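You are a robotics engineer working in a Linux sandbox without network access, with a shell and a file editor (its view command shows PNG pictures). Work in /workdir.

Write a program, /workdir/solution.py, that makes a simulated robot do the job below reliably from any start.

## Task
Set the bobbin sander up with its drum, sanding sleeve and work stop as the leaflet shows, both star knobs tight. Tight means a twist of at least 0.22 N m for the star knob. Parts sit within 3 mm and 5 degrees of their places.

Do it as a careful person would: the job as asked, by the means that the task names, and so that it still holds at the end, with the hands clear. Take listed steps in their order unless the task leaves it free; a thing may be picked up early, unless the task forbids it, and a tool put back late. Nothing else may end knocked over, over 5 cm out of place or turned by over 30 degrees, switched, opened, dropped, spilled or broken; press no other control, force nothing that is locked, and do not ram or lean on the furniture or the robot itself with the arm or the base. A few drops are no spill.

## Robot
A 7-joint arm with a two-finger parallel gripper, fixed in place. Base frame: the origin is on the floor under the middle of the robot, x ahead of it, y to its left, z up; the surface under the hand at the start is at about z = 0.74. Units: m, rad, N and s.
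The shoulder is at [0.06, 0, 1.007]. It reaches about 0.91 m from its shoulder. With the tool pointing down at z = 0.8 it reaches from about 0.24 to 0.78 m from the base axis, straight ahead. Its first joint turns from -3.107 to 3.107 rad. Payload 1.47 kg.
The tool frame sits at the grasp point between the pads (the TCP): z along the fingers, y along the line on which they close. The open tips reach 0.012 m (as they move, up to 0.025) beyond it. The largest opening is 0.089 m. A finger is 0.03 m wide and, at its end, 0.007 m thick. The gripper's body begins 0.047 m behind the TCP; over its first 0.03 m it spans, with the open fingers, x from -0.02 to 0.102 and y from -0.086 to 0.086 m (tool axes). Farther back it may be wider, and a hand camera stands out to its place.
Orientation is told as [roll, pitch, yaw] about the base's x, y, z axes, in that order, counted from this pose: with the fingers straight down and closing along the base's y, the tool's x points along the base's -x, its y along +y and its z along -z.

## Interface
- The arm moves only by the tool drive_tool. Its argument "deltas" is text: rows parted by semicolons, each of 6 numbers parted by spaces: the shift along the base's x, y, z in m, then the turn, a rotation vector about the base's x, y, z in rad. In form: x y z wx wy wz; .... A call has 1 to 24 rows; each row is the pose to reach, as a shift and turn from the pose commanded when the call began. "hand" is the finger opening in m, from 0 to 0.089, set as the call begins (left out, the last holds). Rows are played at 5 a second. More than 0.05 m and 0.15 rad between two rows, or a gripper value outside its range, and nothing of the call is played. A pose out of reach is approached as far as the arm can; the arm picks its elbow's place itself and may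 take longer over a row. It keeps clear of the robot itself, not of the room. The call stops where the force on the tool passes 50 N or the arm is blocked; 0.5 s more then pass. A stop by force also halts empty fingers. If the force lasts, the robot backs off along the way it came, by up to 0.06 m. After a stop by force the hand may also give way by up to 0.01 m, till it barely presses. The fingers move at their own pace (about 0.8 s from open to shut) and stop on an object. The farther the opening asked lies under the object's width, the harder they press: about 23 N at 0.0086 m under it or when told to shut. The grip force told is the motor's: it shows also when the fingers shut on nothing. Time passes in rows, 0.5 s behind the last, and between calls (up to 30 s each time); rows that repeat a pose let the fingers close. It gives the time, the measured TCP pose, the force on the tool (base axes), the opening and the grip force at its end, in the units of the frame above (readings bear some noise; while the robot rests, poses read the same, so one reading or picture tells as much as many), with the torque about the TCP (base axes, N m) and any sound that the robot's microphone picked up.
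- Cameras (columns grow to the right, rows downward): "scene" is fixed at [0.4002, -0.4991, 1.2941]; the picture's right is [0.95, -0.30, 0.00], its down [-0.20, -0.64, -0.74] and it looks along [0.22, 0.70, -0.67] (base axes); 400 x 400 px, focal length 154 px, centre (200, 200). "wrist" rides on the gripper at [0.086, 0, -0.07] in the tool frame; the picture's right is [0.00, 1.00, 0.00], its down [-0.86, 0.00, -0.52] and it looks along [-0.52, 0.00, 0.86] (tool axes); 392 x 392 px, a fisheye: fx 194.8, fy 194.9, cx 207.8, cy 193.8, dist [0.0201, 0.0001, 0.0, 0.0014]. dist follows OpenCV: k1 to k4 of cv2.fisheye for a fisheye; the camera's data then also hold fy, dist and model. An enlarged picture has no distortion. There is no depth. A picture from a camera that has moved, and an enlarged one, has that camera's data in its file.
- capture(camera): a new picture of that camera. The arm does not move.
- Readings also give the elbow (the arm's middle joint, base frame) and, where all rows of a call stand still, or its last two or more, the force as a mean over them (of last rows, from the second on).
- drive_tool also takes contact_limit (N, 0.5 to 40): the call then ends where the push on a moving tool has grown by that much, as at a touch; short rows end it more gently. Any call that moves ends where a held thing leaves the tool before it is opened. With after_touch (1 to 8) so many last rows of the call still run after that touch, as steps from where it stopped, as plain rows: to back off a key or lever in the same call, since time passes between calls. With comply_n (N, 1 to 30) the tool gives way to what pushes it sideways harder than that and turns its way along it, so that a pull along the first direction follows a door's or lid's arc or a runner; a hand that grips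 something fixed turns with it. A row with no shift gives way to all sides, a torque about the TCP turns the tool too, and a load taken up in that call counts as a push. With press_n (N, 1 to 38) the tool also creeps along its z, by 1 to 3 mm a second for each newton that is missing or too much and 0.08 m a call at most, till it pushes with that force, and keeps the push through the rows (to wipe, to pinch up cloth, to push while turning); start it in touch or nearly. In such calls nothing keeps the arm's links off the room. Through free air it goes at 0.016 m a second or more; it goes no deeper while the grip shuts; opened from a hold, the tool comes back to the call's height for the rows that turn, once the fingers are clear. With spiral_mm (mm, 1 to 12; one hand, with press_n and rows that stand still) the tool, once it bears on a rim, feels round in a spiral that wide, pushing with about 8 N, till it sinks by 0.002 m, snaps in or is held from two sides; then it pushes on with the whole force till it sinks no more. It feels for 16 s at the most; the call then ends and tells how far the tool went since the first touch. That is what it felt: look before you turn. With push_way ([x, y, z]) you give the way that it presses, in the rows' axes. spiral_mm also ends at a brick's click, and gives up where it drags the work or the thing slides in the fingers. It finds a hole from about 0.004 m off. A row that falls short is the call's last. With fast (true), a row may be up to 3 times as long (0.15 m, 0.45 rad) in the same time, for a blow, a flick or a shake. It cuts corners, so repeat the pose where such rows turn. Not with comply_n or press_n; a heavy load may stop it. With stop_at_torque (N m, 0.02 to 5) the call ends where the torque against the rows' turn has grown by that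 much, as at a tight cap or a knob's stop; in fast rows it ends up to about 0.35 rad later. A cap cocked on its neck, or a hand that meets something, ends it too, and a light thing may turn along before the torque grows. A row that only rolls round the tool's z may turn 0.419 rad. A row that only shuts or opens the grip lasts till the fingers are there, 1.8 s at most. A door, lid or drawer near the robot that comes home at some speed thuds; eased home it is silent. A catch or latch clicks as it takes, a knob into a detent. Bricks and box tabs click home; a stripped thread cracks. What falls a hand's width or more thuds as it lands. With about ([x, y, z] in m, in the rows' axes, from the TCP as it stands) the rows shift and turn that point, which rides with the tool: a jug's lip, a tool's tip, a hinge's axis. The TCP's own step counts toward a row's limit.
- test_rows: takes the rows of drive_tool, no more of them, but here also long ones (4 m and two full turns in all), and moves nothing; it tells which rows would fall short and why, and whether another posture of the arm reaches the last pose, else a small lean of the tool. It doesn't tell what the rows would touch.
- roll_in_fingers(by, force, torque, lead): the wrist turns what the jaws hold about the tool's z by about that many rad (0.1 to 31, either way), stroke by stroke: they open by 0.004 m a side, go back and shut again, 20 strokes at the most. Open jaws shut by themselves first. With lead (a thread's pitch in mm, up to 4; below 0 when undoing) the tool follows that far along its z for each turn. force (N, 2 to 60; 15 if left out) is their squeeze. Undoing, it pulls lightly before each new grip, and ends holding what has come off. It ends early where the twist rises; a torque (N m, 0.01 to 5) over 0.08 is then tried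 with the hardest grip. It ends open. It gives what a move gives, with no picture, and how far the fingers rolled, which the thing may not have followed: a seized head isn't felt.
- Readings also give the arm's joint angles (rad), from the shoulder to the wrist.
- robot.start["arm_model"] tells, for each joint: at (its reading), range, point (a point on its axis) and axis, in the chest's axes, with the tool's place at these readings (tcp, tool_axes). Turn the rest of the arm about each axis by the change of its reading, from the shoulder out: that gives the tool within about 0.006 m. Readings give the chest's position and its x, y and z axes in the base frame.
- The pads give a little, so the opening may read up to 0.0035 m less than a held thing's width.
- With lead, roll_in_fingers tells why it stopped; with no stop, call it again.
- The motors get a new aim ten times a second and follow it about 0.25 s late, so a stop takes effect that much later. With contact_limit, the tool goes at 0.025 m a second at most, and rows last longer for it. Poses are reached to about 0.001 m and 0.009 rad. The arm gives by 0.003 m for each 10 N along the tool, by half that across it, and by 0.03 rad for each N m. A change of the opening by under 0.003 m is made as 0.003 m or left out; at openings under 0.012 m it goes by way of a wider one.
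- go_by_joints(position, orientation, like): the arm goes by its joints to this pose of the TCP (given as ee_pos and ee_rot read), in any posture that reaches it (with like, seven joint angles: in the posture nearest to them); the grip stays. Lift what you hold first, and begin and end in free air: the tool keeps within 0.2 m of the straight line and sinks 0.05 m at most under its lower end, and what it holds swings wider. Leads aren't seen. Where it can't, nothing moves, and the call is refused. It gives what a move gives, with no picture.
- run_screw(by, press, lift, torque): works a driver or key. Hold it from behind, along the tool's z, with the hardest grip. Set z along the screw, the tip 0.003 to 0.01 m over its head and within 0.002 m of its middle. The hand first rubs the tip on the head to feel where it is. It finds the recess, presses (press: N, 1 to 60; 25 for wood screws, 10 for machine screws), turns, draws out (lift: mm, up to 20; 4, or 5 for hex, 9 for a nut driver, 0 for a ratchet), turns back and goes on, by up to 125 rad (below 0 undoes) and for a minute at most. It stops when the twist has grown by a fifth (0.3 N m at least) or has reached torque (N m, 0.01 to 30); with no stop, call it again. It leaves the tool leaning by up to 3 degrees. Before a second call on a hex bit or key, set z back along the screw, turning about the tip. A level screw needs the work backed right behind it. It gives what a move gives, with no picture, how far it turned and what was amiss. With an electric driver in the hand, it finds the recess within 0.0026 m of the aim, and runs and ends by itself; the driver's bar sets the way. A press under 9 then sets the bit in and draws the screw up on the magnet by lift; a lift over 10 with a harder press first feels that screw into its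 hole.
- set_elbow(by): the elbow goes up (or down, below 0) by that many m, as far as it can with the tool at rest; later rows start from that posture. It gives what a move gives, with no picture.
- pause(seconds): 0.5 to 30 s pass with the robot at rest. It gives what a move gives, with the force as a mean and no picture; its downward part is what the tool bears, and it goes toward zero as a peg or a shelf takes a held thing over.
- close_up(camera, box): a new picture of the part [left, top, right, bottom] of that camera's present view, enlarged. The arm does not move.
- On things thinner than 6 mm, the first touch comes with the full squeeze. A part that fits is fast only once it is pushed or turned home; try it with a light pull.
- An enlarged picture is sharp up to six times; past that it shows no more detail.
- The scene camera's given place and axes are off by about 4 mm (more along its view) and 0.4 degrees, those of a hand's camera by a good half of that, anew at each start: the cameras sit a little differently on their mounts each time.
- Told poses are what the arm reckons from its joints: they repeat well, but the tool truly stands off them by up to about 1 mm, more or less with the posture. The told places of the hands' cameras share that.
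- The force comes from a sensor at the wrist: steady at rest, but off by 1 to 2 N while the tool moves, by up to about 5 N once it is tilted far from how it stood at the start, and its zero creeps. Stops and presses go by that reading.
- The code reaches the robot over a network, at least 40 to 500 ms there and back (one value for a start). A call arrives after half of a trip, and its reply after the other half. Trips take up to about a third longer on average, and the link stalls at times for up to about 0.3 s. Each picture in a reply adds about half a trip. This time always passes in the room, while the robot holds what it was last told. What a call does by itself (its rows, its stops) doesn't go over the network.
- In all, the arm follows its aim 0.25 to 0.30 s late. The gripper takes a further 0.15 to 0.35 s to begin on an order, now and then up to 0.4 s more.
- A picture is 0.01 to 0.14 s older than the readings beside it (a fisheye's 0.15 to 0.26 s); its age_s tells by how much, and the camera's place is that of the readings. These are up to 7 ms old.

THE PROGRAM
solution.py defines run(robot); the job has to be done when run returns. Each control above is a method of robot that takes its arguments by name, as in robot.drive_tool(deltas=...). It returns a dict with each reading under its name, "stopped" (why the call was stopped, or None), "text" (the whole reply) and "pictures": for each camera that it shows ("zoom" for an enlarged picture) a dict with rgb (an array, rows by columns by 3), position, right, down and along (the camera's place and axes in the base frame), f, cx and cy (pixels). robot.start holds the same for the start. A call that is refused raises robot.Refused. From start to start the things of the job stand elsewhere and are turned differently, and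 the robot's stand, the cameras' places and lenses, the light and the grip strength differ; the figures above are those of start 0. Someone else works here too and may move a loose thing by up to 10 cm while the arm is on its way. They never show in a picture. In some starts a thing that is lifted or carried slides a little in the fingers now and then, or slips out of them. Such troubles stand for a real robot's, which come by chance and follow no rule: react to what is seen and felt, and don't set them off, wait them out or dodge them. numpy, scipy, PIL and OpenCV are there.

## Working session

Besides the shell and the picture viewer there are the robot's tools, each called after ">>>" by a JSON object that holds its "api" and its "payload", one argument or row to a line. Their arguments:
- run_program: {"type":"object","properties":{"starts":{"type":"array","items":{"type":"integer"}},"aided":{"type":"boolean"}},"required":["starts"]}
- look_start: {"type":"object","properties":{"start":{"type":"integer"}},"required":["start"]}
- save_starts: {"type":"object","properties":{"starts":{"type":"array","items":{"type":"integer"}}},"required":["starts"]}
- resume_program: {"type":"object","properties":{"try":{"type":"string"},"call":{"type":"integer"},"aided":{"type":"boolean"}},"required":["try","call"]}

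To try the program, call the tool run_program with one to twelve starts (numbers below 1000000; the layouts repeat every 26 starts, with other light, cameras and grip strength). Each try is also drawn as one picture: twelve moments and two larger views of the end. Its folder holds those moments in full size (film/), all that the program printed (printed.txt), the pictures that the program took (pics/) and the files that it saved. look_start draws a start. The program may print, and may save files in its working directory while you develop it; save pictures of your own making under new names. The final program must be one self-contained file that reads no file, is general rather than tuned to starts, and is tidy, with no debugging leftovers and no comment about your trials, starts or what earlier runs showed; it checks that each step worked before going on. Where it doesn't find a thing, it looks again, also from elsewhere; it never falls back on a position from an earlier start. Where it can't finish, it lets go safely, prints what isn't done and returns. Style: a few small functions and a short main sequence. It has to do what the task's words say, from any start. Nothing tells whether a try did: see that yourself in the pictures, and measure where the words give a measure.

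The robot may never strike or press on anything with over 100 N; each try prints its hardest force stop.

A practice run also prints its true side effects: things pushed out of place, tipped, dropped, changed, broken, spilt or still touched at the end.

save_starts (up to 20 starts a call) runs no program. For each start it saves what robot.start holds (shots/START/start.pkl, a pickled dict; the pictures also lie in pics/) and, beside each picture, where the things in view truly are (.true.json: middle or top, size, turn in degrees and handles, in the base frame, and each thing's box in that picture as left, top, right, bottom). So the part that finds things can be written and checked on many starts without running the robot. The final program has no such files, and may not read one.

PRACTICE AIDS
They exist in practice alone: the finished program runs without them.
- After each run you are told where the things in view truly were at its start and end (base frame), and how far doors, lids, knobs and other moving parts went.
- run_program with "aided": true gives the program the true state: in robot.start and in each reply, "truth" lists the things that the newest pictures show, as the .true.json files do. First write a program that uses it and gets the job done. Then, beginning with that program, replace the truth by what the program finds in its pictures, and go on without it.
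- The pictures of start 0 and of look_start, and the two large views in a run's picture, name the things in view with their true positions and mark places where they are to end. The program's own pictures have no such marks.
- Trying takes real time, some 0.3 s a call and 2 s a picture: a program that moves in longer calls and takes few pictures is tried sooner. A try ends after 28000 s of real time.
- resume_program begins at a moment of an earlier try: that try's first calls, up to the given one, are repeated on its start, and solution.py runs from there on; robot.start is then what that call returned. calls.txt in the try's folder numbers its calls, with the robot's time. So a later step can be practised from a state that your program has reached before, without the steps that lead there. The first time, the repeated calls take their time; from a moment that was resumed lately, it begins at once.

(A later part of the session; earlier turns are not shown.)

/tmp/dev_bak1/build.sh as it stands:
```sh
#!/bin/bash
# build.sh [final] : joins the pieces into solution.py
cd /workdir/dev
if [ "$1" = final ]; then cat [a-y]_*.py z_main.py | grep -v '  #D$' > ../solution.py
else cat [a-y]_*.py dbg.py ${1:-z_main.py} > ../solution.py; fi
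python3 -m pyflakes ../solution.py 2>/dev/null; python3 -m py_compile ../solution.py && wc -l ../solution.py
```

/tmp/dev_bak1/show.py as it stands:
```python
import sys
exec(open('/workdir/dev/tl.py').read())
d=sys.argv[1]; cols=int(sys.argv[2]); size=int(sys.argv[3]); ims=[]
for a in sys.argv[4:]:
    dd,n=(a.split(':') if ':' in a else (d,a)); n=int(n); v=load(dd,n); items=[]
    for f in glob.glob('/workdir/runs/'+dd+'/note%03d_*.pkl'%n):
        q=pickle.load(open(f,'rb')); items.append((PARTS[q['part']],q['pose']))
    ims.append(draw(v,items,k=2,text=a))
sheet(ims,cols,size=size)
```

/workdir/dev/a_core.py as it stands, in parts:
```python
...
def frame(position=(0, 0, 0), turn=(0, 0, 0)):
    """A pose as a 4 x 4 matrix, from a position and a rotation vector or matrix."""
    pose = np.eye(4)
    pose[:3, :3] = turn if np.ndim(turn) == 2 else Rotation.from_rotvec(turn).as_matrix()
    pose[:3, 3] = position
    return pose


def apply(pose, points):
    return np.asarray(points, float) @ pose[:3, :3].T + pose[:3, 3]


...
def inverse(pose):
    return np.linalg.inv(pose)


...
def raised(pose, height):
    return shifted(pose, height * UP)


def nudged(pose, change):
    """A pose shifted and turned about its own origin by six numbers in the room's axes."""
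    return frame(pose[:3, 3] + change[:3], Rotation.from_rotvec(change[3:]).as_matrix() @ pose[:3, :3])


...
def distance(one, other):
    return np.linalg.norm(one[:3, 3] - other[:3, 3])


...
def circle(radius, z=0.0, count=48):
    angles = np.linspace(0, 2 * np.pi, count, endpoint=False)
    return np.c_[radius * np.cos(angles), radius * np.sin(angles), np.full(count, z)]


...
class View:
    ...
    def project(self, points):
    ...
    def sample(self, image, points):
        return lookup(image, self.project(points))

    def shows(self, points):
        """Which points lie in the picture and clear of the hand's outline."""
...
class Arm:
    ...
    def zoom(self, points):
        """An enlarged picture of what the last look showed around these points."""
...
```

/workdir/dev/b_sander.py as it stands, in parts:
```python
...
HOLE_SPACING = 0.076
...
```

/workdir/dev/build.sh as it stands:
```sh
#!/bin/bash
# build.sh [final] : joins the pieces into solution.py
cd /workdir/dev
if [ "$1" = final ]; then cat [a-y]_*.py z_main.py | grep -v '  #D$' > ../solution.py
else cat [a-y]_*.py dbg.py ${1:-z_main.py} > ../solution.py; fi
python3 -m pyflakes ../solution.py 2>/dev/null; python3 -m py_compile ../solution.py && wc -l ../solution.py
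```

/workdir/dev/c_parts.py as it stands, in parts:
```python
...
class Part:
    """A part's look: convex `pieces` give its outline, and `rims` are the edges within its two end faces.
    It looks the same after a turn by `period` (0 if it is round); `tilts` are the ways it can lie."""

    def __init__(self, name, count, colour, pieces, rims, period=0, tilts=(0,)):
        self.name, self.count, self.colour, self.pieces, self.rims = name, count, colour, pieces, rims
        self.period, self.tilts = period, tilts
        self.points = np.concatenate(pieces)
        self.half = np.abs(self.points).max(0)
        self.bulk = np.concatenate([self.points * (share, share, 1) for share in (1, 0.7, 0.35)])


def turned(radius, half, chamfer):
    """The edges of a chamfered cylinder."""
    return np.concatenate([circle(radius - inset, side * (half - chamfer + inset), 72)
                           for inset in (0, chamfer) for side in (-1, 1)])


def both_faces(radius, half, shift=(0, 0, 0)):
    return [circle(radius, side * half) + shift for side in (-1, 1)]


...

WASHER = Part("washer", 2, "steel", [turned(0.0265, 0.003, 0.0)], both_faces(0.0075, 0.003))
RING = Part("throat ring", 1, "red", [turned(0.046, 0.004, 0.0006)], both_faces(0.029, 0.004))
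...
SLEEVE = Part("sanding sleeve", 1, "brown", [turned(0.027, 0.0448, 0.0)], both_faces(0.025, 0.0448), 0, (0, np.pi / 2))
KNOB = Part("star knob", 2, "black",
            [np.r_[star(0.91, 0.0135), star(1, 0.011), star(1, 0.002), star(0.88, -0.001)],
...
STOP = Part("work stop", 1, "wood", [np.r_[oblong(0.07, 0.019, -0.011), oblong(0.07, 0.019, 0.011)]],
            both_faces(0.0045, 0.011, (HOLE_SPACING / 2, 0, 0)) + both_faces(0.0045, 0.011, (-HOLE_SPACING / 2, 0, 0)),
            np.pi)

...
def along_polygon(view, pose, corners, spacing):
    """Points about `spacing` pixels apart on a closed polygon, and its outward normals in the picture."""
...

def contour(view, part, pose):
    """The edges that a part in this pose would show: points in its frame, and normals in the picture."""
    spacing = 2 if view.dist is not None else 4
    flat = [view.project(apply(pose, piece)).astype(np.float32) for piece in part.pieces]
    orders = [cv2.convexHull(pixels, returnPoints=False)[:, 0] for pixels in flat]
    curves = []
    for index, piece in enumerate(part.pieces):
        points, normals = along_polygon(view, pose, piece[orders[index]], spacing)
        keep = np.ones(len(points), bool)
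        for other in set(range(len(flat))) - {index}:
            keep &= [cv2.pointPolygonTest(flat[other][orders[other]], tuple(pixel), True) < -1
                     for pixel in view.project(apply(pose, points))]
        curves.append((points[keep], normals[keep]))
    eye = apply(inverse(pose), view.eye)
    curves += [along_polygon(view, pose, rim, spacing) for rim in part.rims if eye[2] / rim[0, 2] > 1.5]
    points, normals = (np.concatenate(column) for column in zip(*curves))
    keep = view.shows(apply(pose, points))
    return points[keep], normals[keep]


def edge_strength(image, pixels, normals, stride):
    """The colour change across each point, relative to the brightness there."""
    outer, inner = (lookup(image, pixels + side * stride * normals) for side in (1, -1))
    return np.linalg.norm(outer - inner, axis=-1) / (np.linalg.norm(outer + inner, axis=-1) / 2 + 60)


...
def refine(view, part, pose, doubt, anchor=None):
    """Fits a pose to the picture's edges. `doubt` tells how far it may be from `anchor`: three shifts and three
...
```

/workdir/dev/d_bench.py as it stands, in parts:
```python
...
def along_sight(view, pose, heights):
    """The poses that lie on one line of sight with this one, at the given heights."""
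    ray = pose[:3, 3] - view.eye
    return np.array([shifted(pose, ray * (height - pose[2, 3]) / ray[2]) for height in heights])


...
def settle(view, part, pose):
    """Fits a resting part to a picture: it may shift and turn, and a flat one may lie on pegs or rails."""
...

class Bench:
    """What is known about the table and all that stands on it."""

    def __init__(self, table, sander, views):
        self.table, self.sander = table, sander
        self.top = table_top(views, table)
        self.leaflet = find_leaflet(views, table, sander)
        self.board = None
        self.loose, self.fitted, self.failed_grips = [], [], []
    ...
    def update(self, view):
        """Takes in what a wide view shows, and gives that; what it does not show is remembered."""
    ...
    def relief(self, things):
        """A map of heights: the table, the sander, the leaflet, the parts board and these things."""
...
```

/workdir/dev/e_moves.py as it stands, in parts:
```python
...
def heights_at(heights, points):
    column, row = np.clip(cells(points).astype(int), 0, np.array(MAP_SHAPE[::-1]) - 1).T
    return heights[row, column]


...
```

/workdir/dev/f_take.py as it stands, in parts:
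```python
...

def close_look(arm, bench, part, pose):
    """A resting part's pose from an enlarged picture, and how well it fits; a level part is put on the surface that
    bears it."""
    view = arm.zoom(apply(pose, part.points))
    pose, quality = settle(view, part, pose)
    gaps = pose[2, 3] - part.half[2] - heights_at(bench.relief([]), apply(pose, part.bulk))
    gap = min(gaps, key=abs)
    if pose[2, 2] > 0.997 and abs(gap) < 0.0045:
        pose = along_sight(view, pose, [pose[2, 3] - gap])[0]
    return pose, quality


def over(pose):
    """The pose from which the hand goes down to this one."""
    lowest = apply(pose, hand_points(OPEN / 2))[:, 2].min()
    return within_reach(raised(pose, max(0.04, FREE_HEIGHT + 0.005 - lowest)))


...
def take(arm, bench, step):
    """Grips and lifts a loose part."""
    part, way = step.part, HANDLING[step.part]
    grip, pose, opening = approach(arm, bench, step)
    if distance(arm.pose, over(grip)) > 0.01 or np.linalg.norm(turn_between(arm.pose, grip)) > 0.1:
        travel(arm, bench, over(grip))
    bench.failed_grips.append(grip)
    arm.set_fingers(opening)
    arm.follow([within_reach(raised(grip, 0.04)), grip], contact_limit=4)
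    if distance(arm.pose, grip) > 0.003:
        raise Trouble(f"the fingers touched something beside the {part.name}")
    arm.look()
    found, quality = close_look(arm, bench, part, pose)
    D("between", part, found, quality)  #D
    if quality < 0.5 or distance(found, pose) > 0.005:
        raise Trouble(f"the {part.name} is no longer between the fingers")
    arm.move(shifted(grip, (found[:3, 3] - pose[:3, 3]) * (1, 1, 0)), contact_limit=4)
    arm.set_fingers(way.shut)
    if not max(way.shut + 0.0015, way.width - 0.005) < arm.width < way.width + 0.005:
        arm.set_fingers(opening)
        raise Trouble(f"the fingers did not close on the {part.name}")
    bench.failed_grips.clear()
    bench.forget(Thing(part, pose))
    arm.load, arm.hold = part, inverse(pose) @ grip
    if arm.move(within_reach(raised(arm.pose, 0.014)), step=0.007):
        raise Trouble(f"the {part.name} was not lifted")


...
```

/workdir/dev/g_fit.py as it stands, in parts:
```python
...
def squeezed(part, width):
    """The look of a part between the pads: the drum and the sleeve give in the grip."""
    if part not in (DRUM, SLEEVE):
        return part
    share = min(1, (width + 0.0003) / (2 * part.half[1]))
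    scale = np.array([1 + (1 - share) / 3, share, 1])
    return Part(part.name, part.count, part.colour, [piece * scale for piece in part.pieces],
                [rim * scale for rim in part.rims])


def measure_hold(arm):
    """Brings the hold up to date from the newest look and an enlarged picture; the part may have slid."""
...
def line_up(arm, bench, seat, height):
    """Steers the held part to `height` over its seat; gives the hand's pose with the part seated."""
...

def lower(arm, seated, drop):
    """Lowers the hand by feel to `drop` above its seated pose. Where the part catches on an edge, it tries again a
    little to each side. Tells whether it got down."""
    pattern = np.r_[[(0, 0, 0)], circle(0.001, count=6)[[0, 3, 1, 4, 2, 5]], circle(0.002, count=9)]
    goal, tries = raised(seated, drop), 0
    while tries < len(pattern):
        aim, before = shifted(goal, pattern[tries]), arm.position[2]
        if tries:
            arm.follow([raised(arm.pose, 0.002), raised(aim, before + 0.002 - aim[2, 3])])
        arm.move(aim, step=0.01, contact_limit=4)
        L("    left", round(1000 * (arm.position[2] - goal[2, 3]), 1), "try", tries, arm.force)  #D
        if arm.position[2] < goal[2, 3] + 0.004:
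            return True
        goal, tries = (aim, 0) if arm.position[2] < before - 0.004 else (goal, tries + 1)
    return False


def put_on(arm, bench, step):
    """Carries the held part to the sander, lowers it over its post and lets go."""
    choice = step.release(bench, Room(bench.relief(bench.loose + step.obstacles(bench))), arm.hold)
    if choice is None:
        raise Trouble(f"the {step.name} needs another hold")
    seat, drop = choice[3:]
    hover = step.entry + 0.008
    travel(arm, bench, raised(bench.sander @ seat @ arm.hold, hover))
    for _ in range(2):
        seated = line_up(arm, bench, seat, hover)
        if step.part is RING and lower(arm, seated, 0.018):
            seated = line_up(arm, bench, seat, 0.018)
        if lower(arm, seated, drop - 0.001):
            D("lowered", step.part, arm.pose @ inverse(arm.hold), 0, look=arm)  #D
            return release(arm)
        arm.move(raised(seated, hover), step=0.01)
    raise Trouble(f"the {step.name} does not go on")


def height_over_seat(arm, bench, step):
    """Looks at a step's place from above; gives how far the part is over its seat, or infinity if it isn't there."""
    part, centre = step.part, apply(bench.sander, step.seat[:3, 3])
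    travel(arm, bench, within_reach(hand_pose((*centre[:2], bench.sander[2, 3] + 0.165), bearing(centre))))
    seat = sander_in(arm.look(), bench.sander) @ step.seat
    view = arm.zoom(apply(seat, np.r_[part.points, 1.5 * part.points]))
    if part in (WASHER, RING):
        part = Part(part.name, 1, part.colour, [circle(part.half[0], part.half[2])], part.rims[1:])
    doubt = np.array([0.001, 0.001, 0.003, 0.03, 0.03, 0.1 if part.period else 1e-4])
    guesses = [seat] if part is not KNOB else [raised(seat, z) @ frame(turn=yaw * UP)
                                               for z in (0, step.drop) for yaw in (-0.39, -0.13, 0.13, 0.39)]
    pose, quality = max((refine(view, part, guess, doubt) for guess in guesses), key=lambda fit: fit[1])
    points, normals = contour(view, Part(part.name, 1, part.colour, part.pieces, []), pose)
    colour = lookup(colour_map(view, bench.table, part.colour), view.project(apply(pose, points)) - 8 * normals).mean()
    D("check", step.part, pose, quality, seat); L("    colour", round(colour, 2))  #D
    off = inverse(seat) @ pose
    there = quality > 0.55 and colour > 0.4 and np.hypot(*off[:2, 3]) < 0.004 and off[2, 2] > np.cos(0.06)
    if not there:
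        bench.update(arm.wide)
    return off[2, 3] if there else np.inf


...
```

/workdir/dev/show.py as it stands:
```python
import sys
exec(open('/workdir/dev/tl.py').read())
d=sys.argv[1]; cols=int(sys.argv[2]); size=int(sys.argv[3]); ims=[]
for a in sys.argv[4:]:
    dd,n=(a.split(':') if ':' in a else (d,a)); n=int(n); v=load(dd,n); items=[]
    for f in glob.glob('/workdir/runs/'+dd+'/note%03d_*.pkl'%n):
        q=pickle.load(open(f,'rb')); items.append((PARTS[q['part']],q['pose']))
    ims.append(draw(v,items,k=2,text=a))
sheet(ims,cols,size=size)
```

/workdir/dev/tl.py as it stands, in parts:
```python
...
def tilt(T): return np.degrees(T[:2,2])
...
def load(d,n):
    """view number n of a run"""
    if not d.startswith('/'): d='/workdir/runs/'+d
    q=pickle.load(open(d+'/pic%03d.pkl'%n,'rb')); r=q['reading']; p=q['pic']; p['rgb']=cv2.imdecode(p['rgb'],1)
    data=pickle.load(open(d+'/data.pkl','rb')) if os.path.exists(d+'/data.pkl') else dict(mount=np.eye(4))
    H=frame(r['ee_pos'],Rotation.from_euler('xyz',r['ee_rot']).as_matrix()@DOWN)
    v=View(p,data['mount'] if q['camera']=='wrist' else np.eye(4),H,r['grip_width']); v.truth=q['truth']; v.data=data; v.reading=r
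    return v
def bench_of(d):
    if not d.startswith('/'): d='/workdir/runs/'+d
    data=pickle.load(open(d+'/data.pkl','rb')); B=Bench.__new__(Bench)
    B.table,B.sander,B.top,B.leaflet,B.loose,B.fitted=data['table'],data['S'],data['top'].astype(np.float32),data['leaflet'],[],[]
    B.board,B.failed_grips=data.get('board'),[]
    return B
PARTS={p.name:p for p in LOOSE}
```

View /tmp/a.png

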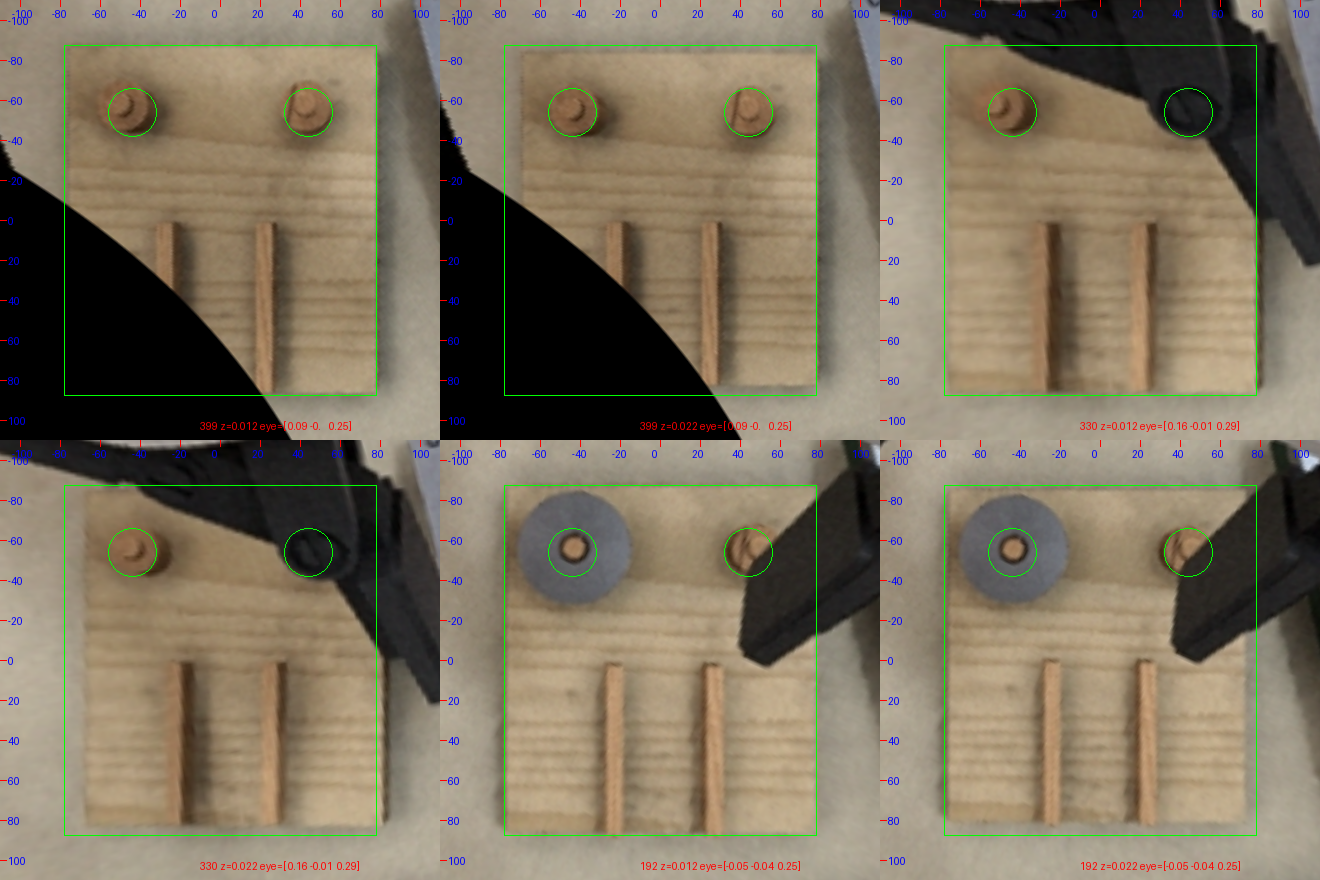

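```bash
cd /workdir && python3 dev/show.py 014_start1 3 440 90 99 014_start2:94 014_start2:109 014_start3:103 014_start3:109
```

```text
(no output)
```

View /tmp/a.png

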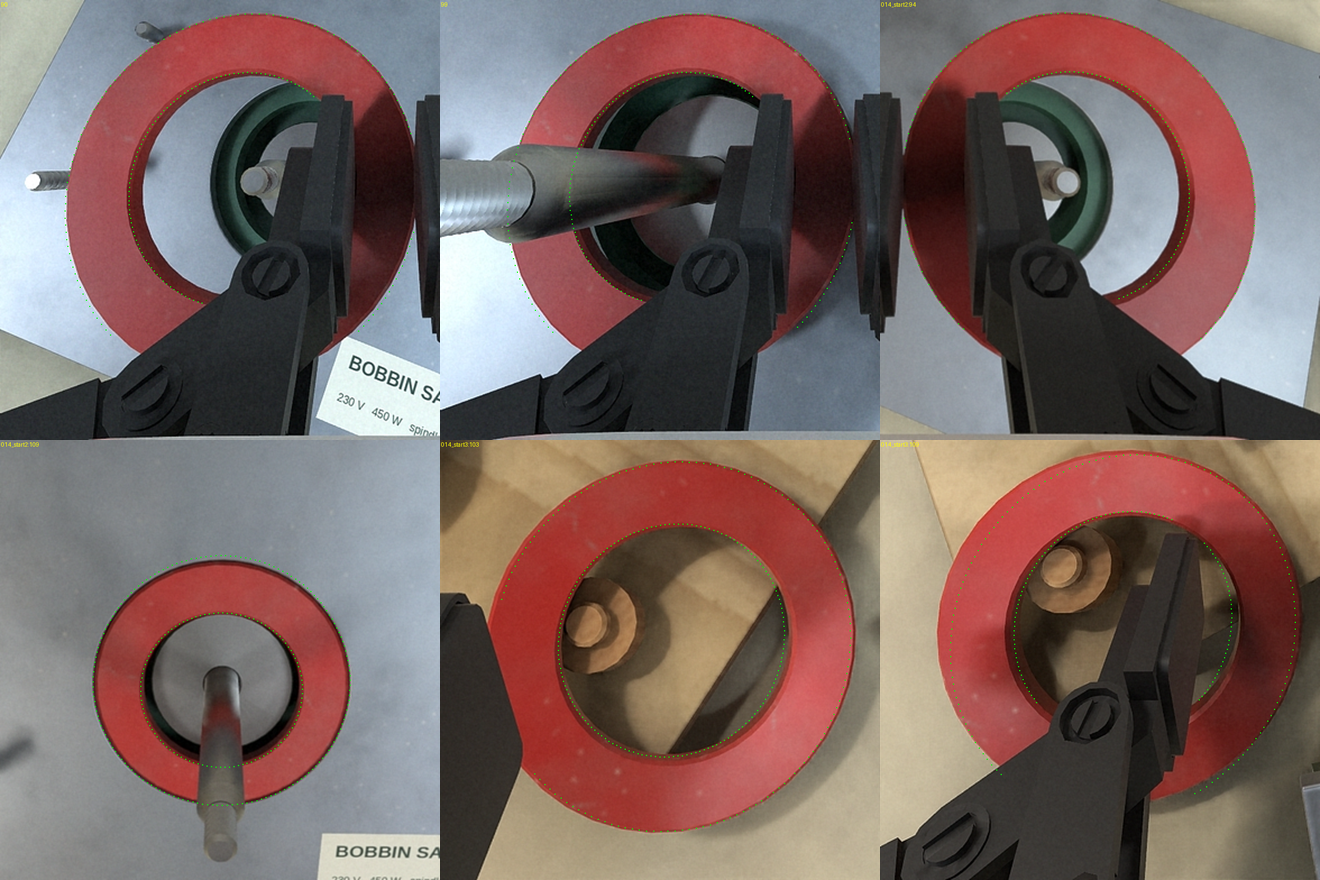

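```bash
cd /workdir && cat > /tmp/c.py <<'EOF'
exec(open('/workdir/dev/tl.py').read())
ims=[]
for d,n,box in (('014_start3',73,None),('014_start3',42,None),('014_start3',79,None)):
    v=load(d,n); q=pickle.load(open(glob.glob(f'/workdir/runs/{d}/note{n:03d}_*.pkl')[0],'rb'))
    part=PARTS[q['part']]; P=q['pose']
    for z in (part.half[2],-part.half[2]):
        r=np.arange(0.0,0.0500,0.0001) if part is RING else np.arange(0,0.03,0.00006)
        a=np.linspace(0,2*np.pi,640)
        pts=np.stack([r[:,None]*np.cos(a),r[:,None]*np.sin(a),np.full((len(r),len(a)),z)],-1)
        img=v.sample(v.rgb,apply(P,pts)).astype(np.uint8)
        if part is RING: img=img[240:]; r=r[240:]
        else: img=np.r_[img[80:200],img[360:]]; r=np.r_[r[80:200],r[360:]]
        im=Image.fromarray(img); Dr=ImageDraw.Draw(im)
        for k in range(0,50):
            i=np.argmin(abs(r-k/1000))
            if abs(r[i]-k/1000)<1e-4:
                for x in (0,160,320,480): Dr.line([x,i,x+8,i],fill=(255,255,0))
                if k%2==0 or part is WASHER: Dr.text((10,i-5),str(k),fill=(255,255,0))
        ims.append(im)
M=Image.new('RGB',(1280,262*3))
for i,im in enumerate(ims): M.paste(im,(i%2*640,i//2*262))
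M.save('/tmp/a.png')
EOF
python3 /tmp/c.py
```

```text
(no output)
```

View /tmp/a.png

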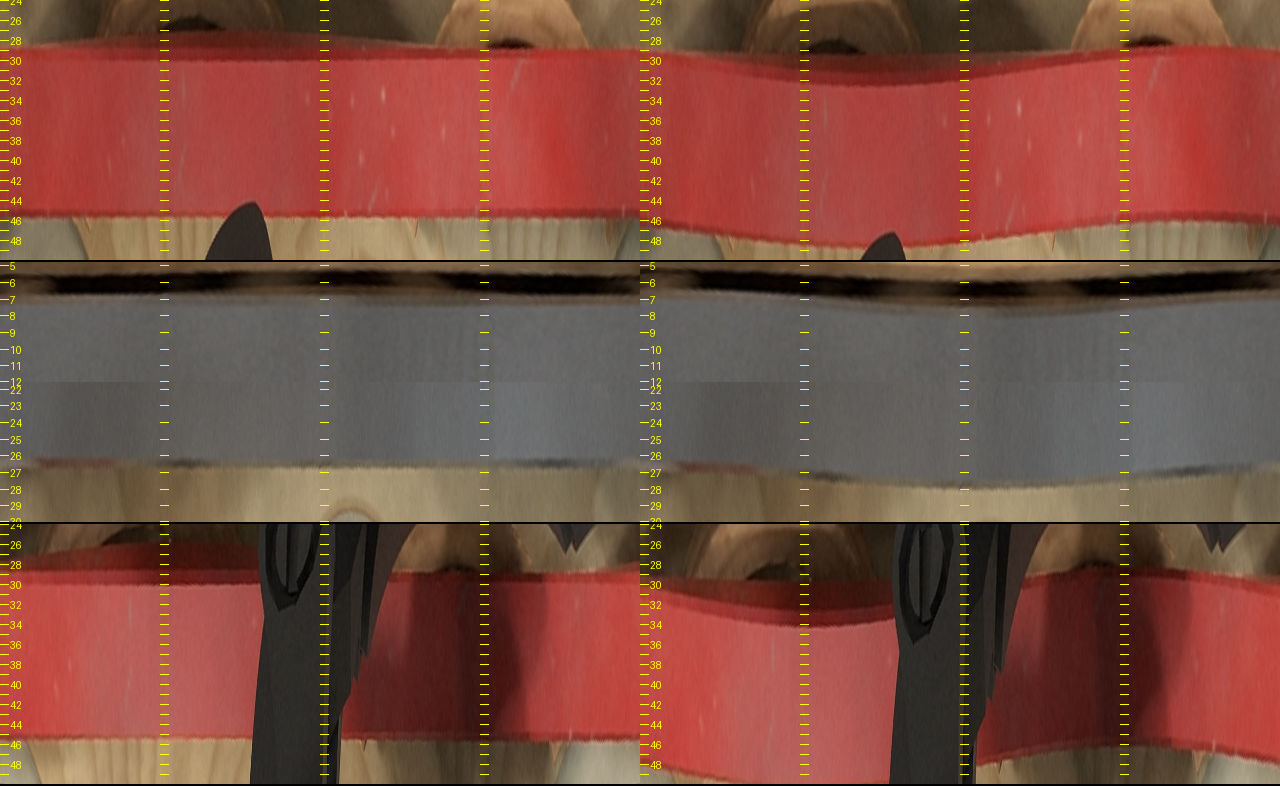

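```bash
cd /workdir && python3 - <<'EOF'
import json,glob
S={}
for f in glob.glob('shots/[0-3]/pics/*.true.json'):
    j=json.load(open(f)); j=j if isinstance(j,list) else j.get('things',j)
    for t in j: S[t['name']]=t['size']
print(S)
def sub(f,a,b):
    s=open('dev/'+f).read(); assert a in s,(f,a); open('dev/'+f,'w').write(s.replace(a,b))
s=open('dev/c_parts.py').read()
a=s.index('def contour('); b=s.index('def edge_strength(')
s=s[:a]+'''def depth_in(view, pose, shape, points):
    """How many pixels these points lie within the outline of a convex shape, both in a part's frame."""
    outline = cv2.convexHull(view.project(apply(pose, shape)).astype(np.float32))
    return np.array([cv2.pointPolygonTest(outline, tuple(pixel), True) for pixel in view.project(apply(pose, points))])


def contour(view, part, pose):
    """The edges that a part in this pose would show: points in its frame, and normals in the picture."""
    spacing = 2 if view.dist is not None else 4
    curves = []
    for piece in part.pieces:
        order = cv2.convexHull(view.project(apply(pose, piece)).astype(np.float32), returnPoints=False)[:, 0]
        points, normals = along_polygon(view, pose, piece[order], spacing)
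        free = np.all([(depth_in(view, pose, other, points) < -1) | (other is piece) for other in part.pieces], axis=0)
        curves.append((points[free], normals[free]))
    for rims in part.bores:
        near, far = rims if apply(inverse(pose), view.eye)[2] < 0 else rims[::-1]
        edges = [along_polygon(view, pose, rim, spacing) for rim in (near, far)]
        through = [depth_in(view, pose, other, points) > 0 for other, (points, _) in zip((far, near), edges)]
        if np.concatenate(through).mean() > 0.3:
            curves += [(points[free], normals[free]) for (points, normals), free in zip(edges, through)]
        elif apply(inverse(pose), view.eye)[2] / near[0, 2] > 1.5:
            curves.append(edges[0])
    points, normals = (np.concatenate(column) for column in zip(*curves))
    keep = view.shows(apply(pose, points))
    return points[keep], normals[keep]


'''+s[b:]
s=s.replace("`rims` are the edges within its two end faces.","`bores` are its holes, each by its two rims.").replace("colour, pieces, rims, period=0","colour, pieces, bores, period=0").replace("self.pieces, self.rims = name, count, colour, pieces, rims","self.pieces, self.bores = name, count, colour, pieces, bores")
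s=s.replace('''def both_faces(radius, half, shift=(0, 0, 0)):
    return [circle(radius, side * half) + shift for side in (-1, 1)]''','''def bore(radius, half, x=0.0):
    return np.array([circle(radius, side * half) + (x, 0, 0) for side in (-1, 1)])''')
a=s.index('WASHER = Part('); b=s.index('KNOB = Part(')
s=s[:a]+'''WASHER = Part("washer", 2, "steel", [turned(0.0267, 0.003, 0.0004)], [bore(0.0068, 0.0026)])
RING = Part("throat ring", 1, "red", [turned(0.0458, 0.004, 0.0008)], [bore(0.029, 0.0032)])
DRUM = Part("rubber drum", 1, "black", [turned(0.024, 0.045, 0.0015)], [bore(0.007, 0.0438)], 0, (0, np.pi / 2))
SLEEVE = Part("sanding sleeve", 1, "brown", [turned(0.027, 0.0448, 0.0)], [bore(0.025, 0.0448)], 0, (0, np.pi / 2))
'''+s[b:]
s=s.replace('''            both_faces(0.0045, 0.011, (HOLE_SPACING / 2, 0, 0)) + both_faces(0.0045, 0.011, (-HOLE_SPACING / 2, 0, 0)),
            np.pi)''','''            [bore(0.0045, 0.011, side * HOLE_SPACING / 2) for side in (-1, 1)], np.pi)''')
open('dev/c_parts.py','w').write(s)
sub('g_fit.py','[rim * scale for rim in part.rims]','[rims * scale for rims in part.bores]')
EOF
cat > /tmp/held.py <<'EOF'
exec(open('/workdir/dev/tl.py').read())
import sys,types
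def rows(pats,tag):
    for p in pats:
        for f in sorted(glob.glob(f'/workdir/runs/{p}/note*_{tag}.pkl')):
            d=os.path.dirname(f); n=int(os.path.basename(f)[4:7]); q=pickle.load(open(f,'rb'))
            if q['true']: yield d,n,q
if __name__=='__main__':
  names=sys.argv[1].split(',')
  for d,n,q in rows(sys.argv[2:],'held'):
    if not any(k in q['part'] for k in names): continue
    z=load(d,n); w=load(d,n-1); part=PARTS[q['part']]; out={}
    def D(tag,part,pose,quality,expected=None): out.update(pose=pose,q=quality)
    arm=types.SimpleNamespace(load=part,width=z.width,pose=z.hand,hold=inverse(q['expected'])@z.hand,wide=w,zoom=lambda p:z)
    t0=time.time()
    try: measure_hold(arm)
    except Trouble: pass
    t=q['true']; S=z.data['S']
    print(os.path.basename(d),n,q['part'][-6:],'old',np.round((q['pose'][:3,3]-t['centre'])*1000,1),f"{q['quality']:.2f} {np.hypot(*tilt(q['pose'])):.1f}",'new',np.round((out['pose'][:3,3]-t['centre'])*1000,1),f"{out['q']:.2f} {np.hypot(*tilt(out['pose'])):.1f}",'true tilt',t['tilt'],round(time.time()-t0,1))
EOF
python3 /tmp/held.py ring,washer 009_start* 014_start*
```

```text
{'drum washer': [0.054, 0.054, 0.006], 'throat ring': [0.092, 0.092, 0.008], 'rubber drum': [0.048, 0.048, 0.09], 'sanding sleeve': [0.054, 0.054, 0.09], 'work stop': [0.038, 0.14, 0.022], 'star knob': [0.041, 0.035, 0.027], 'parts board': [0.156, 0.175, 0.027]}
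009_start0 57 washer old [ 0.4 -0.3  0.3] 0.82 0.8 new [ 0.3 -0.4 -0.1] 0.89 0.6 true tilt 1 0.2
009_start0 86 t ring old [-0.3 -0.6 -1.8] 0.91 1.4 new [-0.2 -0.5 -0.4] 1.00 0.3 true tilt 1 0.3
009_start0 91 t ring old [-0.7 -0.8 -1.8] 0.92 0.8 new [-0.7 -0.8 -0.3] 1.00 0.7 true tilt 1 0.3
009_start0 95 t ring old [-0.2 -0.5 -1.3] 0.94 0.2 new [-0.1 -0.6  0.2] 1.00 1.3 true tilt 1 0.3
009_start0 100 t ring old [-0.9 -0.8 -1.5] 0.82 0.4 new [-0.8 -0.7 -0.3] 0.85 1.4 true tilt 2 0.3
009_start0 104 t ring old [-1.  -0.1 -1.6] 0.83 0.1 new [-0.9 -0.1 -0.3] 0.85 1.0 true tilt 1 0.3
009_start0 108 t ring old [-1.  -0.1 -1.6] 0.82 0.1 new [-0.9 -0.1 -0.3] 0.85 1.0 true tilt 1 0.2
009_start0 206 washer old [-0.7 -0.3  0.3] 0.82 0.6 new [-0.9 -0.4 -0. ] 0.99 0.5 true tilt 1 0.1
009_start0 210 washer old [-0.5 -0.6  0.1] 0.81 0.4 new [-0.7 -0.6 -0.3] 0.99 0.4 true tilt 0 0.1
009_start0 215 washer old [-0.1 -0.4 -0.2] 0.83 0.4 new [-0.2 -0.4 -0.6] 0.99 1.1 true tilt 1 0.1
009_start1 58 washer old [-0.7 -0.3  1.8] 0.83 0.3 new [-0.8 -0.5  1.4] 0.92 0.4 true tilt 0 0.1
009_start1 86 t ring old [-0.3 -1.4  1.7] 0.63 2.1 new [-0.  -1.   0.9] 1.00 0.4 true tilt 0 0.3
009_start1 91 t ring old [-0.4 -1.9  1.6] 0.63 1.0 new [-0.1 -1.6  0.7] 1.00 1.3 true tilt 2 0.3
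009_start1 96 t ring old [-0.1 -1.5  1.4] 0.59 0.3 new [ 0.1 -1.2  0.5] 0.82 1.9 true tilt 3 0.3
014_start1 59 washer old [-0.6 -1.1  1.4] 0.83 0.2 new [-0.7 -1.2  1. ] 0.92 0.3 true tilt 0 0.2
014_start1 90 t ring old [-0.3 -1.4  1.8] 0.65 2.2 new [-0.  -0.9  0.9] 1.00 0.5 true tilt 0 0.3
014_start1 95 t ring old [-0.5 -1.7  1.9] 0.68 1.1 new [-0.1 -1.4  1.1] 1.00 1.1 true tilt 2 0.3
014_start1 99 t ring old [-0.4 -1.2  1.3] 0.61 0.3 new [-0.  -0.9  0.7] 0.79 1.4 true tilt 3 0.3
014_start1 103 t ring old [ 0.  -2.   2.4] 0.66 0.7 new [ 0.3 -1.5  1.7] 0.84 2.1 true tilt 3 0.3
014_start1 140 t ring old [-1.1 -1.2  1.7] 0.73 9.0 new [-0.6 -0.8  1.1] 1.00 9.0 true tilt 9 0.3
014_start1 145 t ring old [-0.8 -1.5  1.4] 0.69 0.4 new [-0.4 -1.   0.7] 0.95 1.9 true tilt 3 0.3
014_start1 150 t ring old [-1.1 -1.5  1.8] 0.74 0.4 new [-0.6 -1.   1.1] 0.98 1.7 true tilt 3 0.2
014_start1 154 t ring old [-0.8 -1.3  0.9] 0.69 0.3 new [-0.2 -0.9  0.3] 0.86 1.9 true tilt 3 0.2
014_start1 224 t ring old [-1.  -1.7  0.5] 0.65 1.8 new [-0.6 -1.3 -0.1] 1.00 0.4 true tilt 0 0.2
014_start1 229 t ring old [-0.8 -1.7  0.4] 0.68 1.3 new [-0.6 -1.2 -0.2] 1.00 0.7 true tilt 2 0.2
014_start1 233 t ring old [-1.  -1.4  0.7] 0.64 0.4 new [-0.8 -0.9  0.1] 0.99 1.6 true tilt 3 0.2
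014_start1 237 t ring old [-1.3 -1.6  0.8] 0.62 0.4 new [-0.9 -1.3 -0.1] 0.82 1.7 true tilt 2 0.2
014_start1 242 t ring old [-1.4 -1.2  1.1] 0.64 0.6 new [-0.9 -0.9  0.1] 0.80 1.6 true tilt 2 0.2
014_start2 58 washer old [-0.5  0.3  0.3] 0.88 1.5 new [-0.6  0.3 -0.4] 0.92 0.7 true tilt 0 0.2
014_start2 62 washer old [-1. -0. -0.] 0.82 0.8 new [-1.2 -0.  -0.4] 0.92 0.5 true tilt 1 0.2
014_start2 94 t ring old [-0.1  0.2 -1.5] 0.95 1.1 new [-0.   0.2 -0. ] 1.00 0.9 true tilt 1 0.2
014_start2 98 t ring old [-0.   0.1 -0.5] 0.80 0.5 new [-0.   0.1  0.6] 0.86 0.4 true tilt 1 0.2
014_start3 56 washer old [-0.6 -0.   0.9] 0.80 0.2 new [-0.8 -0.   0.6] 0.92 0.6 true tilt 0 0.2
014_start3 60 washer old [-0.5  0.6  0.9] 0.81 0.3 new [-0.7  0.6  0.5] 0.90 0.7 true tilt 0 0.2
014_start4 55 washer old [-0.  -0.7  1. ] 0.77 0.6 new [-0.2 -0.7  0.6] 0.87 0.6 true tilt 0 0.2
014_start4 89 t ring old [-0.1 -0.  -1.4] 0.89 0.7 new [-0.   0.  -0.1] 1.00 0.6 true tilt 0 0.2
014_start4 93 t ring old [ 0.1 -0.2 -1.3] 0.90 0.5 new [ 0.2 -0.2  0. ] 1.00 0.7 true tilt 0 0.3
014_start4 98 t ring old [ 0.6 -0.3 -1.2] 0.80 0.5 new [ 0.6 -0.3  0. ] 0.85 0.5 true tilt 1 0.3
014_start4 103 t ring old [ 0.4  0.1 -1.5] 0.81 0.1 new [ 0.5  0.1 -0.3] 0.83 0.7 true tilt 1 0.3
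```

```bash
cd /workdir && python3 - <<'EOF'
def sub(f,a,b):
    s=open('dev/'+f).read(); assert a in s,(f,a); open('dev/'+f,'w').write(s.replace(a,b))
sub('d_bench.py','''class Bench:''','''def leaning(views, part, pose):
    """The best fit to these pictures of a part that leans on something."""
    fits = []
    for turn in np.r_[[(0, 0, 0)], circle(0.25, count=8)]:
        fit = nudged(pose, np.r_[0, 0, 0, turn]), 0
        for view in views:
            fit = refine(view, part, fit[0], np.array([0.008, 0.008, 0.008, 0.15, 0.15, 0.15]))
        fits.append(fit)
    return max(fits, key=lambda fit: fit[1])


class Bench:''')
sub('f_take.py','''    view = arm.zoom(apply(pose, part.points))
    pose, quality = settle(view, part, pose)
''','''    view = arm.zoom(apply(pose, 1.15 * part.points))
    pose, quality = settle(view, part, pose)
    if quality < 0.85:
        tilted, better = leaning((arm.wide, view), part, pose)
        if better > quality + 0.1:
            pose, quality = tilted, better
''')
sub('g_fit.py','''    if part in (WASHER, RING):
        part = Part(part.name, 1, part.colour, [circle(part.half[0], part.half[2])], part.rims[1:])
''','')
sub('g_fit.py','''    part, centre = step.part, apply(bench.sander, step.seat[:3, 3])
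''','''    part, centre = SUNK_RING if step.part is RING else step.part, apply(bench.sander, step.seat[:3, 3])
''')
sub('c_parts.py','''DRUM = Part(''','''SUNK_RING = Part("throat ring", 1, "red", [circle(0.0467, 0.004)], RING.bores)
DRUM = Part(''')
sub('g_fit.py','''def lower(arm, seated, drop):
    """Lowers the hand by feel to `drop` above its seated pose. Where the part catches on an edge, it tries again a
    little to each side. Tells whether it got down."""''','''def lower(arm, goal, slack):
    """Lowers the hand by feel to within `slack` of a pose. Where the part catches on an edge, it tries again a
    little to each side. Tells whether it got down."""''')
sub('g_fit.py','''    goal, tries = raised(seated, drop), 0
''','''    tries = 0
''')
sub('g_fit.py','goal[2, 3] + 0.004:','goal[2, 3] + slack:')
sub('g_fit.py','''        if step.part is RING and lower(arm, seated, 0.018):
            seated = line_up(arm, bench, seat, 0.018)
        if lower(arm, seated, drop - 0.001):''','''        if step.part is RING and lower(arm, raised(seated, 0.018), 0.004):
            seated = line_up(arm, bench, seat, 0.018)
        if lower(arm, raised(seated, drop - 0.001), 0.008 if step.part is RING else 0.004):''')
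EOF
cat > /tmp/close.py <<'EOF'
exec(open('/workdir/dev/tl.py').read())
import sys,types
for p in sys.argv[2:]:
  for f in sorted(glob.glob(f'/workdir/runs/{p}/note*_close.pkl')+glob.glob(f'/workdir/runs/{p}/note*_between.pkl')):
    d=os.path.dirname(f); n=int(os.path.basename(f)[4:7]); q=pickle.load(open(f,'rb')); t=q['true']
    if not t or not any(k in q['part'] for k in sys.argv[1].split(',')): continue
    z=load(d,n); w=load(d,n-1); part=PARTS[q['part']]; B=bench_of(d)
    arm=types.SimpleNamespace(wide=w,zoom=lambda p:z); t0=time.time()
    pose,ql=close_look(arm,B,part,q['pose'])
    print(os.path.basename(d),n,q['tag'][:3],q['part'][-6:],'old',np.round((q['pose'][:3,3]-t['centre'])*1000,1),f"{q['quality']:.2f}",'new',np.round((pose[:3,3]-t['centre'])*1000,1),f"{ql:.2f} {np.degrees(np.arccos(np.clip(pose[2,2],-1,1))):.0f}",'true tilt',t['tilt'],round(time.time()-t0,1))
EOF
dev/build.sh; python3 /tmp/close.py ring,washer,drum,slee,knob,stop 014_start3 009_start0
```

```text
1375 ../solution.py
014_start3 42 clo washer old [-0.5 -0.6  0. ] 0.73 new [-0.5 -0.6  0. ] 0.89 0 true tilt 0 0.0
014_start3 48 bet washer old [-0.4 -0.3  0. ] 0.91 new [-0.3 -0.1  0. ] 0.75 0 true tilt 0 0.3
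014_start3 73 clo t ring old [-1.2 -0.4  0. ] 0.95 new [-1.3 -0.3  0. ] 0.99 0 true tilt 0 0.0
014_start3 79 bet t ring old [-1.3 -0.5  0. ] 0.97 new [-1.4 -0.3  0. ] 0.94 0 true tilt 0 0.0
014_start3 103 clo t ring old [-1.9  2.2 -4. ] 0.63 new [-0.9  0.1  0.7] 0.99 17 true tilt 17 0.3
014_start3 109 bet t ring old [-2.5  1.9 -4. ] 0.40 new [-0.6  0.4  0.4] 0.94 17 true tilt 17 0.3
014_start3 123 clo t ring old [-1.8  2.2 -4. ] 0.63 new [-1.5  0.4  0.9] 0.97 17 true tilt 17 0.3
014_start3 130 bet t ring old [-2.6  2.4 -4. ] 0.57 new [-1.5  0.4  0.4] 0.99 16 true tilt 17 0.3
014_start3 149 clo t ring old [-0.9  0.8 -3. ] 0.45 new [0.  0.1 0.4] 0.89 16 true tilt 16 0.3
014_start3 159 clo t ring old [-1.6 -0.3 -3. ] 0.43 new [-0.6 -0.1  1.1] 0.95 16 true tilt 16 0.3
014_start3 169 clo t ring old [-1.3  1.6 -3. ] 0.64 new [-0.4 -0.3  0.9] 1.00 16 true tilt 16 0.3
014_start3 177 bet t ring old [-1.7  2.2 -3. ] 0.45 new [-1.6 -0.   0.1] 0.85 17 true tilt 16 0.3
014_start3 192 clo t ring old [-1.6  1.4 -3. ] 0.65 new [-1.4  0.1  0.9] 0.96 16 true tilt 16 0.3
014_start3 199 bet t ring old [-2.2  1.2 -3. ] 0.42 new [-1.1  0.7  0.3] 0.94 16 true tilt 16 0.3
014_start3 215 clo t ring old [-2.   0.4 -3. ] 0.50 new [-0.4  0.2  0.3] 0.89 16 true tilt 16 0.3
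014_start3 224 clo t ring old [-1.5  1.8 -3. ] 0.58 new [-0.5 -0.3  1. ] 0.99 16 true tilt 16 0.3
014_start3 232 bet t ring old [-1.4  2.6 -3. ] 0.51 new [-0.2  1.   0.5] 0.95 16 true tilt 16 0.3
014_start3 250 clo t ring old [-1.5  0.4 -3. ] 0.47 new [-0.1  0.4 -0.5] 0.90 14 true tilt 15 0.3
014_start3 261 clo t ring old [-0.9  1.8 -3. ] 0.59 new [0.8 1.4 0.8] 0.99 12 true tilt 15 0.2
014_start3 268 bet t ring old [-1.3  1.4 -3. ] 0.49 new [-0.8  0.2  0.2] 0.99 15 true tilt 15 0.3
014_start3 283 clo t ring old [-1.5  1.8 -3. ] 0.81 new [-1.2  1.2  2.1] 0.94 0 true tilt 15 0.0
014_start3 289 bet t ring old [-1.   1.5 -3. ] 0.60 new [-0.7 -0.1  0.1] 0.95 15 true tilt 15 0.3
014_start3 306 clo t ring old [-0.4  1.4 -3. ] 0.61 new [-0.2  0.8  0.3] 0.98 15 true tilt 15 0.3
014_start3 314 bet t ring old [-1.8  1.8 -3. ] 0.47 new [-1.5  0.2  0.2] 0.98 15 true tilt 15 0.3
009_start0 44 clo washer old [-1.  -0.2 -1. ] 0.69 new [-1.1 -0.3 -2.3] 0.72 0 true tilt 0 0.2
009_start0 49 bet washer old [-0.6 -0.9 -0.5] 0.68 new [-0.7 -0.9 -1. ] 0.74 0 true tilt 0 0.2
009_start0 73 clo t ring old [-0.4 -1.1 -1.6] 0.93 new [-0.4 -1.  -0.1] 0.96 0 true tilt 0 0.0
009_start0 79 bet t ring old [-0.5 -1.2 -1.4] 0.96 new [-0.5 -1.2 -0.4] 0.94 0 true tilt 0 0.0
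009_start0 122 clo r drum old [-0.7 -0.2 -0.5] 0.86 new [-0.4 -0.3  0. ] 0.86 0 true tilt 0 0.0
009_start0 127 bet r drum old [-0.5 -0.2 -0.5] 0.84 new [-0.1 -0.4  0. ] 0.84 0 true tilt 0 0.2
009_start0 157 clo sleeve old [-0.6 -0.  -1.3] 0.90 new [-0.1 -0.4 -0.2] 0.89 0 true tilt 0 0.0
009_start0 163 bet sleeve old [-0.3 -0.  -0.9] 0.87 new [ 0.1 -0.4 -0.2] 0.87 0 true tilt 0 0.0
009_start0 193 clo washer old [-0.3 -0.9 -0.7] 0.66 new [-0.1 -1.1  0. ] 0.86 0 true tilt 0 0.0
009_start0 198 bet washer old [-0.2 -1.  -0.7] 0.71 new [-0.6 -1.3 -2.7] 0.92 1 true tilt 0 0.2
009_start0 228 clo r knob old [ 0.1 -0.4  0.1] 0.52 new [ 1.3 -0.8  2.4] 0.66 7 true tilt 0 0.4
009_start0 233 bet r knob old [ 0.3 -0.5  0.6] 0.77 new [ 0.3 -0.5  0.5] 0.77 0 true tilt 0 0.4
009_start0 303 clo k stop old [-0.7 -0.1 -0.9] 0.89 new [-0.7 -0.   0. ] 0.88 0 true tilt 0 0.0
009_start0 308 bet k stop old [-0.5 -0.3 -1.2] 0.87 new [-0.4 -0.3  0. ] 0.87 0 true tilt 0 0.0
009_start0 336 clo r knob old [0.3 0.  1.1] 0.70 new [ 0.2 -0.2  0.5] 0.77 0 true tilt 0 0.4
009_start0 342 bet r knob old [ 0.3 -0.1  0.6] 0.80 new [ 0.3 -0.2  0.5] 0.80 0 true tilt 0 0.4
```

```bash
cd /workdir && python3 - <<'EOF'
s=open('dev/f_take.py').read()
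a=s.index('def close_look('); b=s.index('def over(')
s=s[:a]+'''def gap_under(bench, part, pose):
    """How far an upright part lies above the nearest level of the surfaces under it."""
    return min(pose[2, 3] - part.half[2] - heights_at(bench.relief([]), apply(pose, part.bulk)), key=abs)


def close_look(arm, bench, part, pose):
    """A resting part's pose from an enlarged picture, and how well it fits."""
    view = arm.zoom(apply(pose, 1.15 * part.points))
    pose, quality = settle(view, part, pose)
    borne = abs(gap_under(bench, part, pose)) < 0.003
    if quality < 0.85 or not borne:
        tilted, better = leaning((arm.wide, view), part, pose)
        if better > max(0.75, quality + 0.1 * borne):
            pose, quality = tilted, better
    gap = gap_under(bench, part, pose)
    if pose[2, 2] > 0.997 and abs(gap) < 0.0045:
        pose = along_sight(view, pose, [pose[2, 3] - gap])[0]
    return pose, quality


'''+s[b:]
s=s.replace('''    if quality < 0.5 or distance(found, pose) > 0.005:
''','''    if quality < 0.5 or distance(found, pose) > 0.005 or found[:3, 2] @ pose[:3, 2] < np.cos(0.15):
''').replace("is no longer between the fingers","does not lie between the fingers as expected")
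open('dev/f_take.py','w').write(s)
EOF
dev/build.sh; python3 /tmp/close.py ring 014_start3 | grep " 283 "
```

```text
1379 ../solution.py
014_start3 283 clo t ring old [-1.5  1.8 -3. ] 0.81 new [-1.5  1.6 -3. ] 0.98 4 true tilt 15 0.2
```

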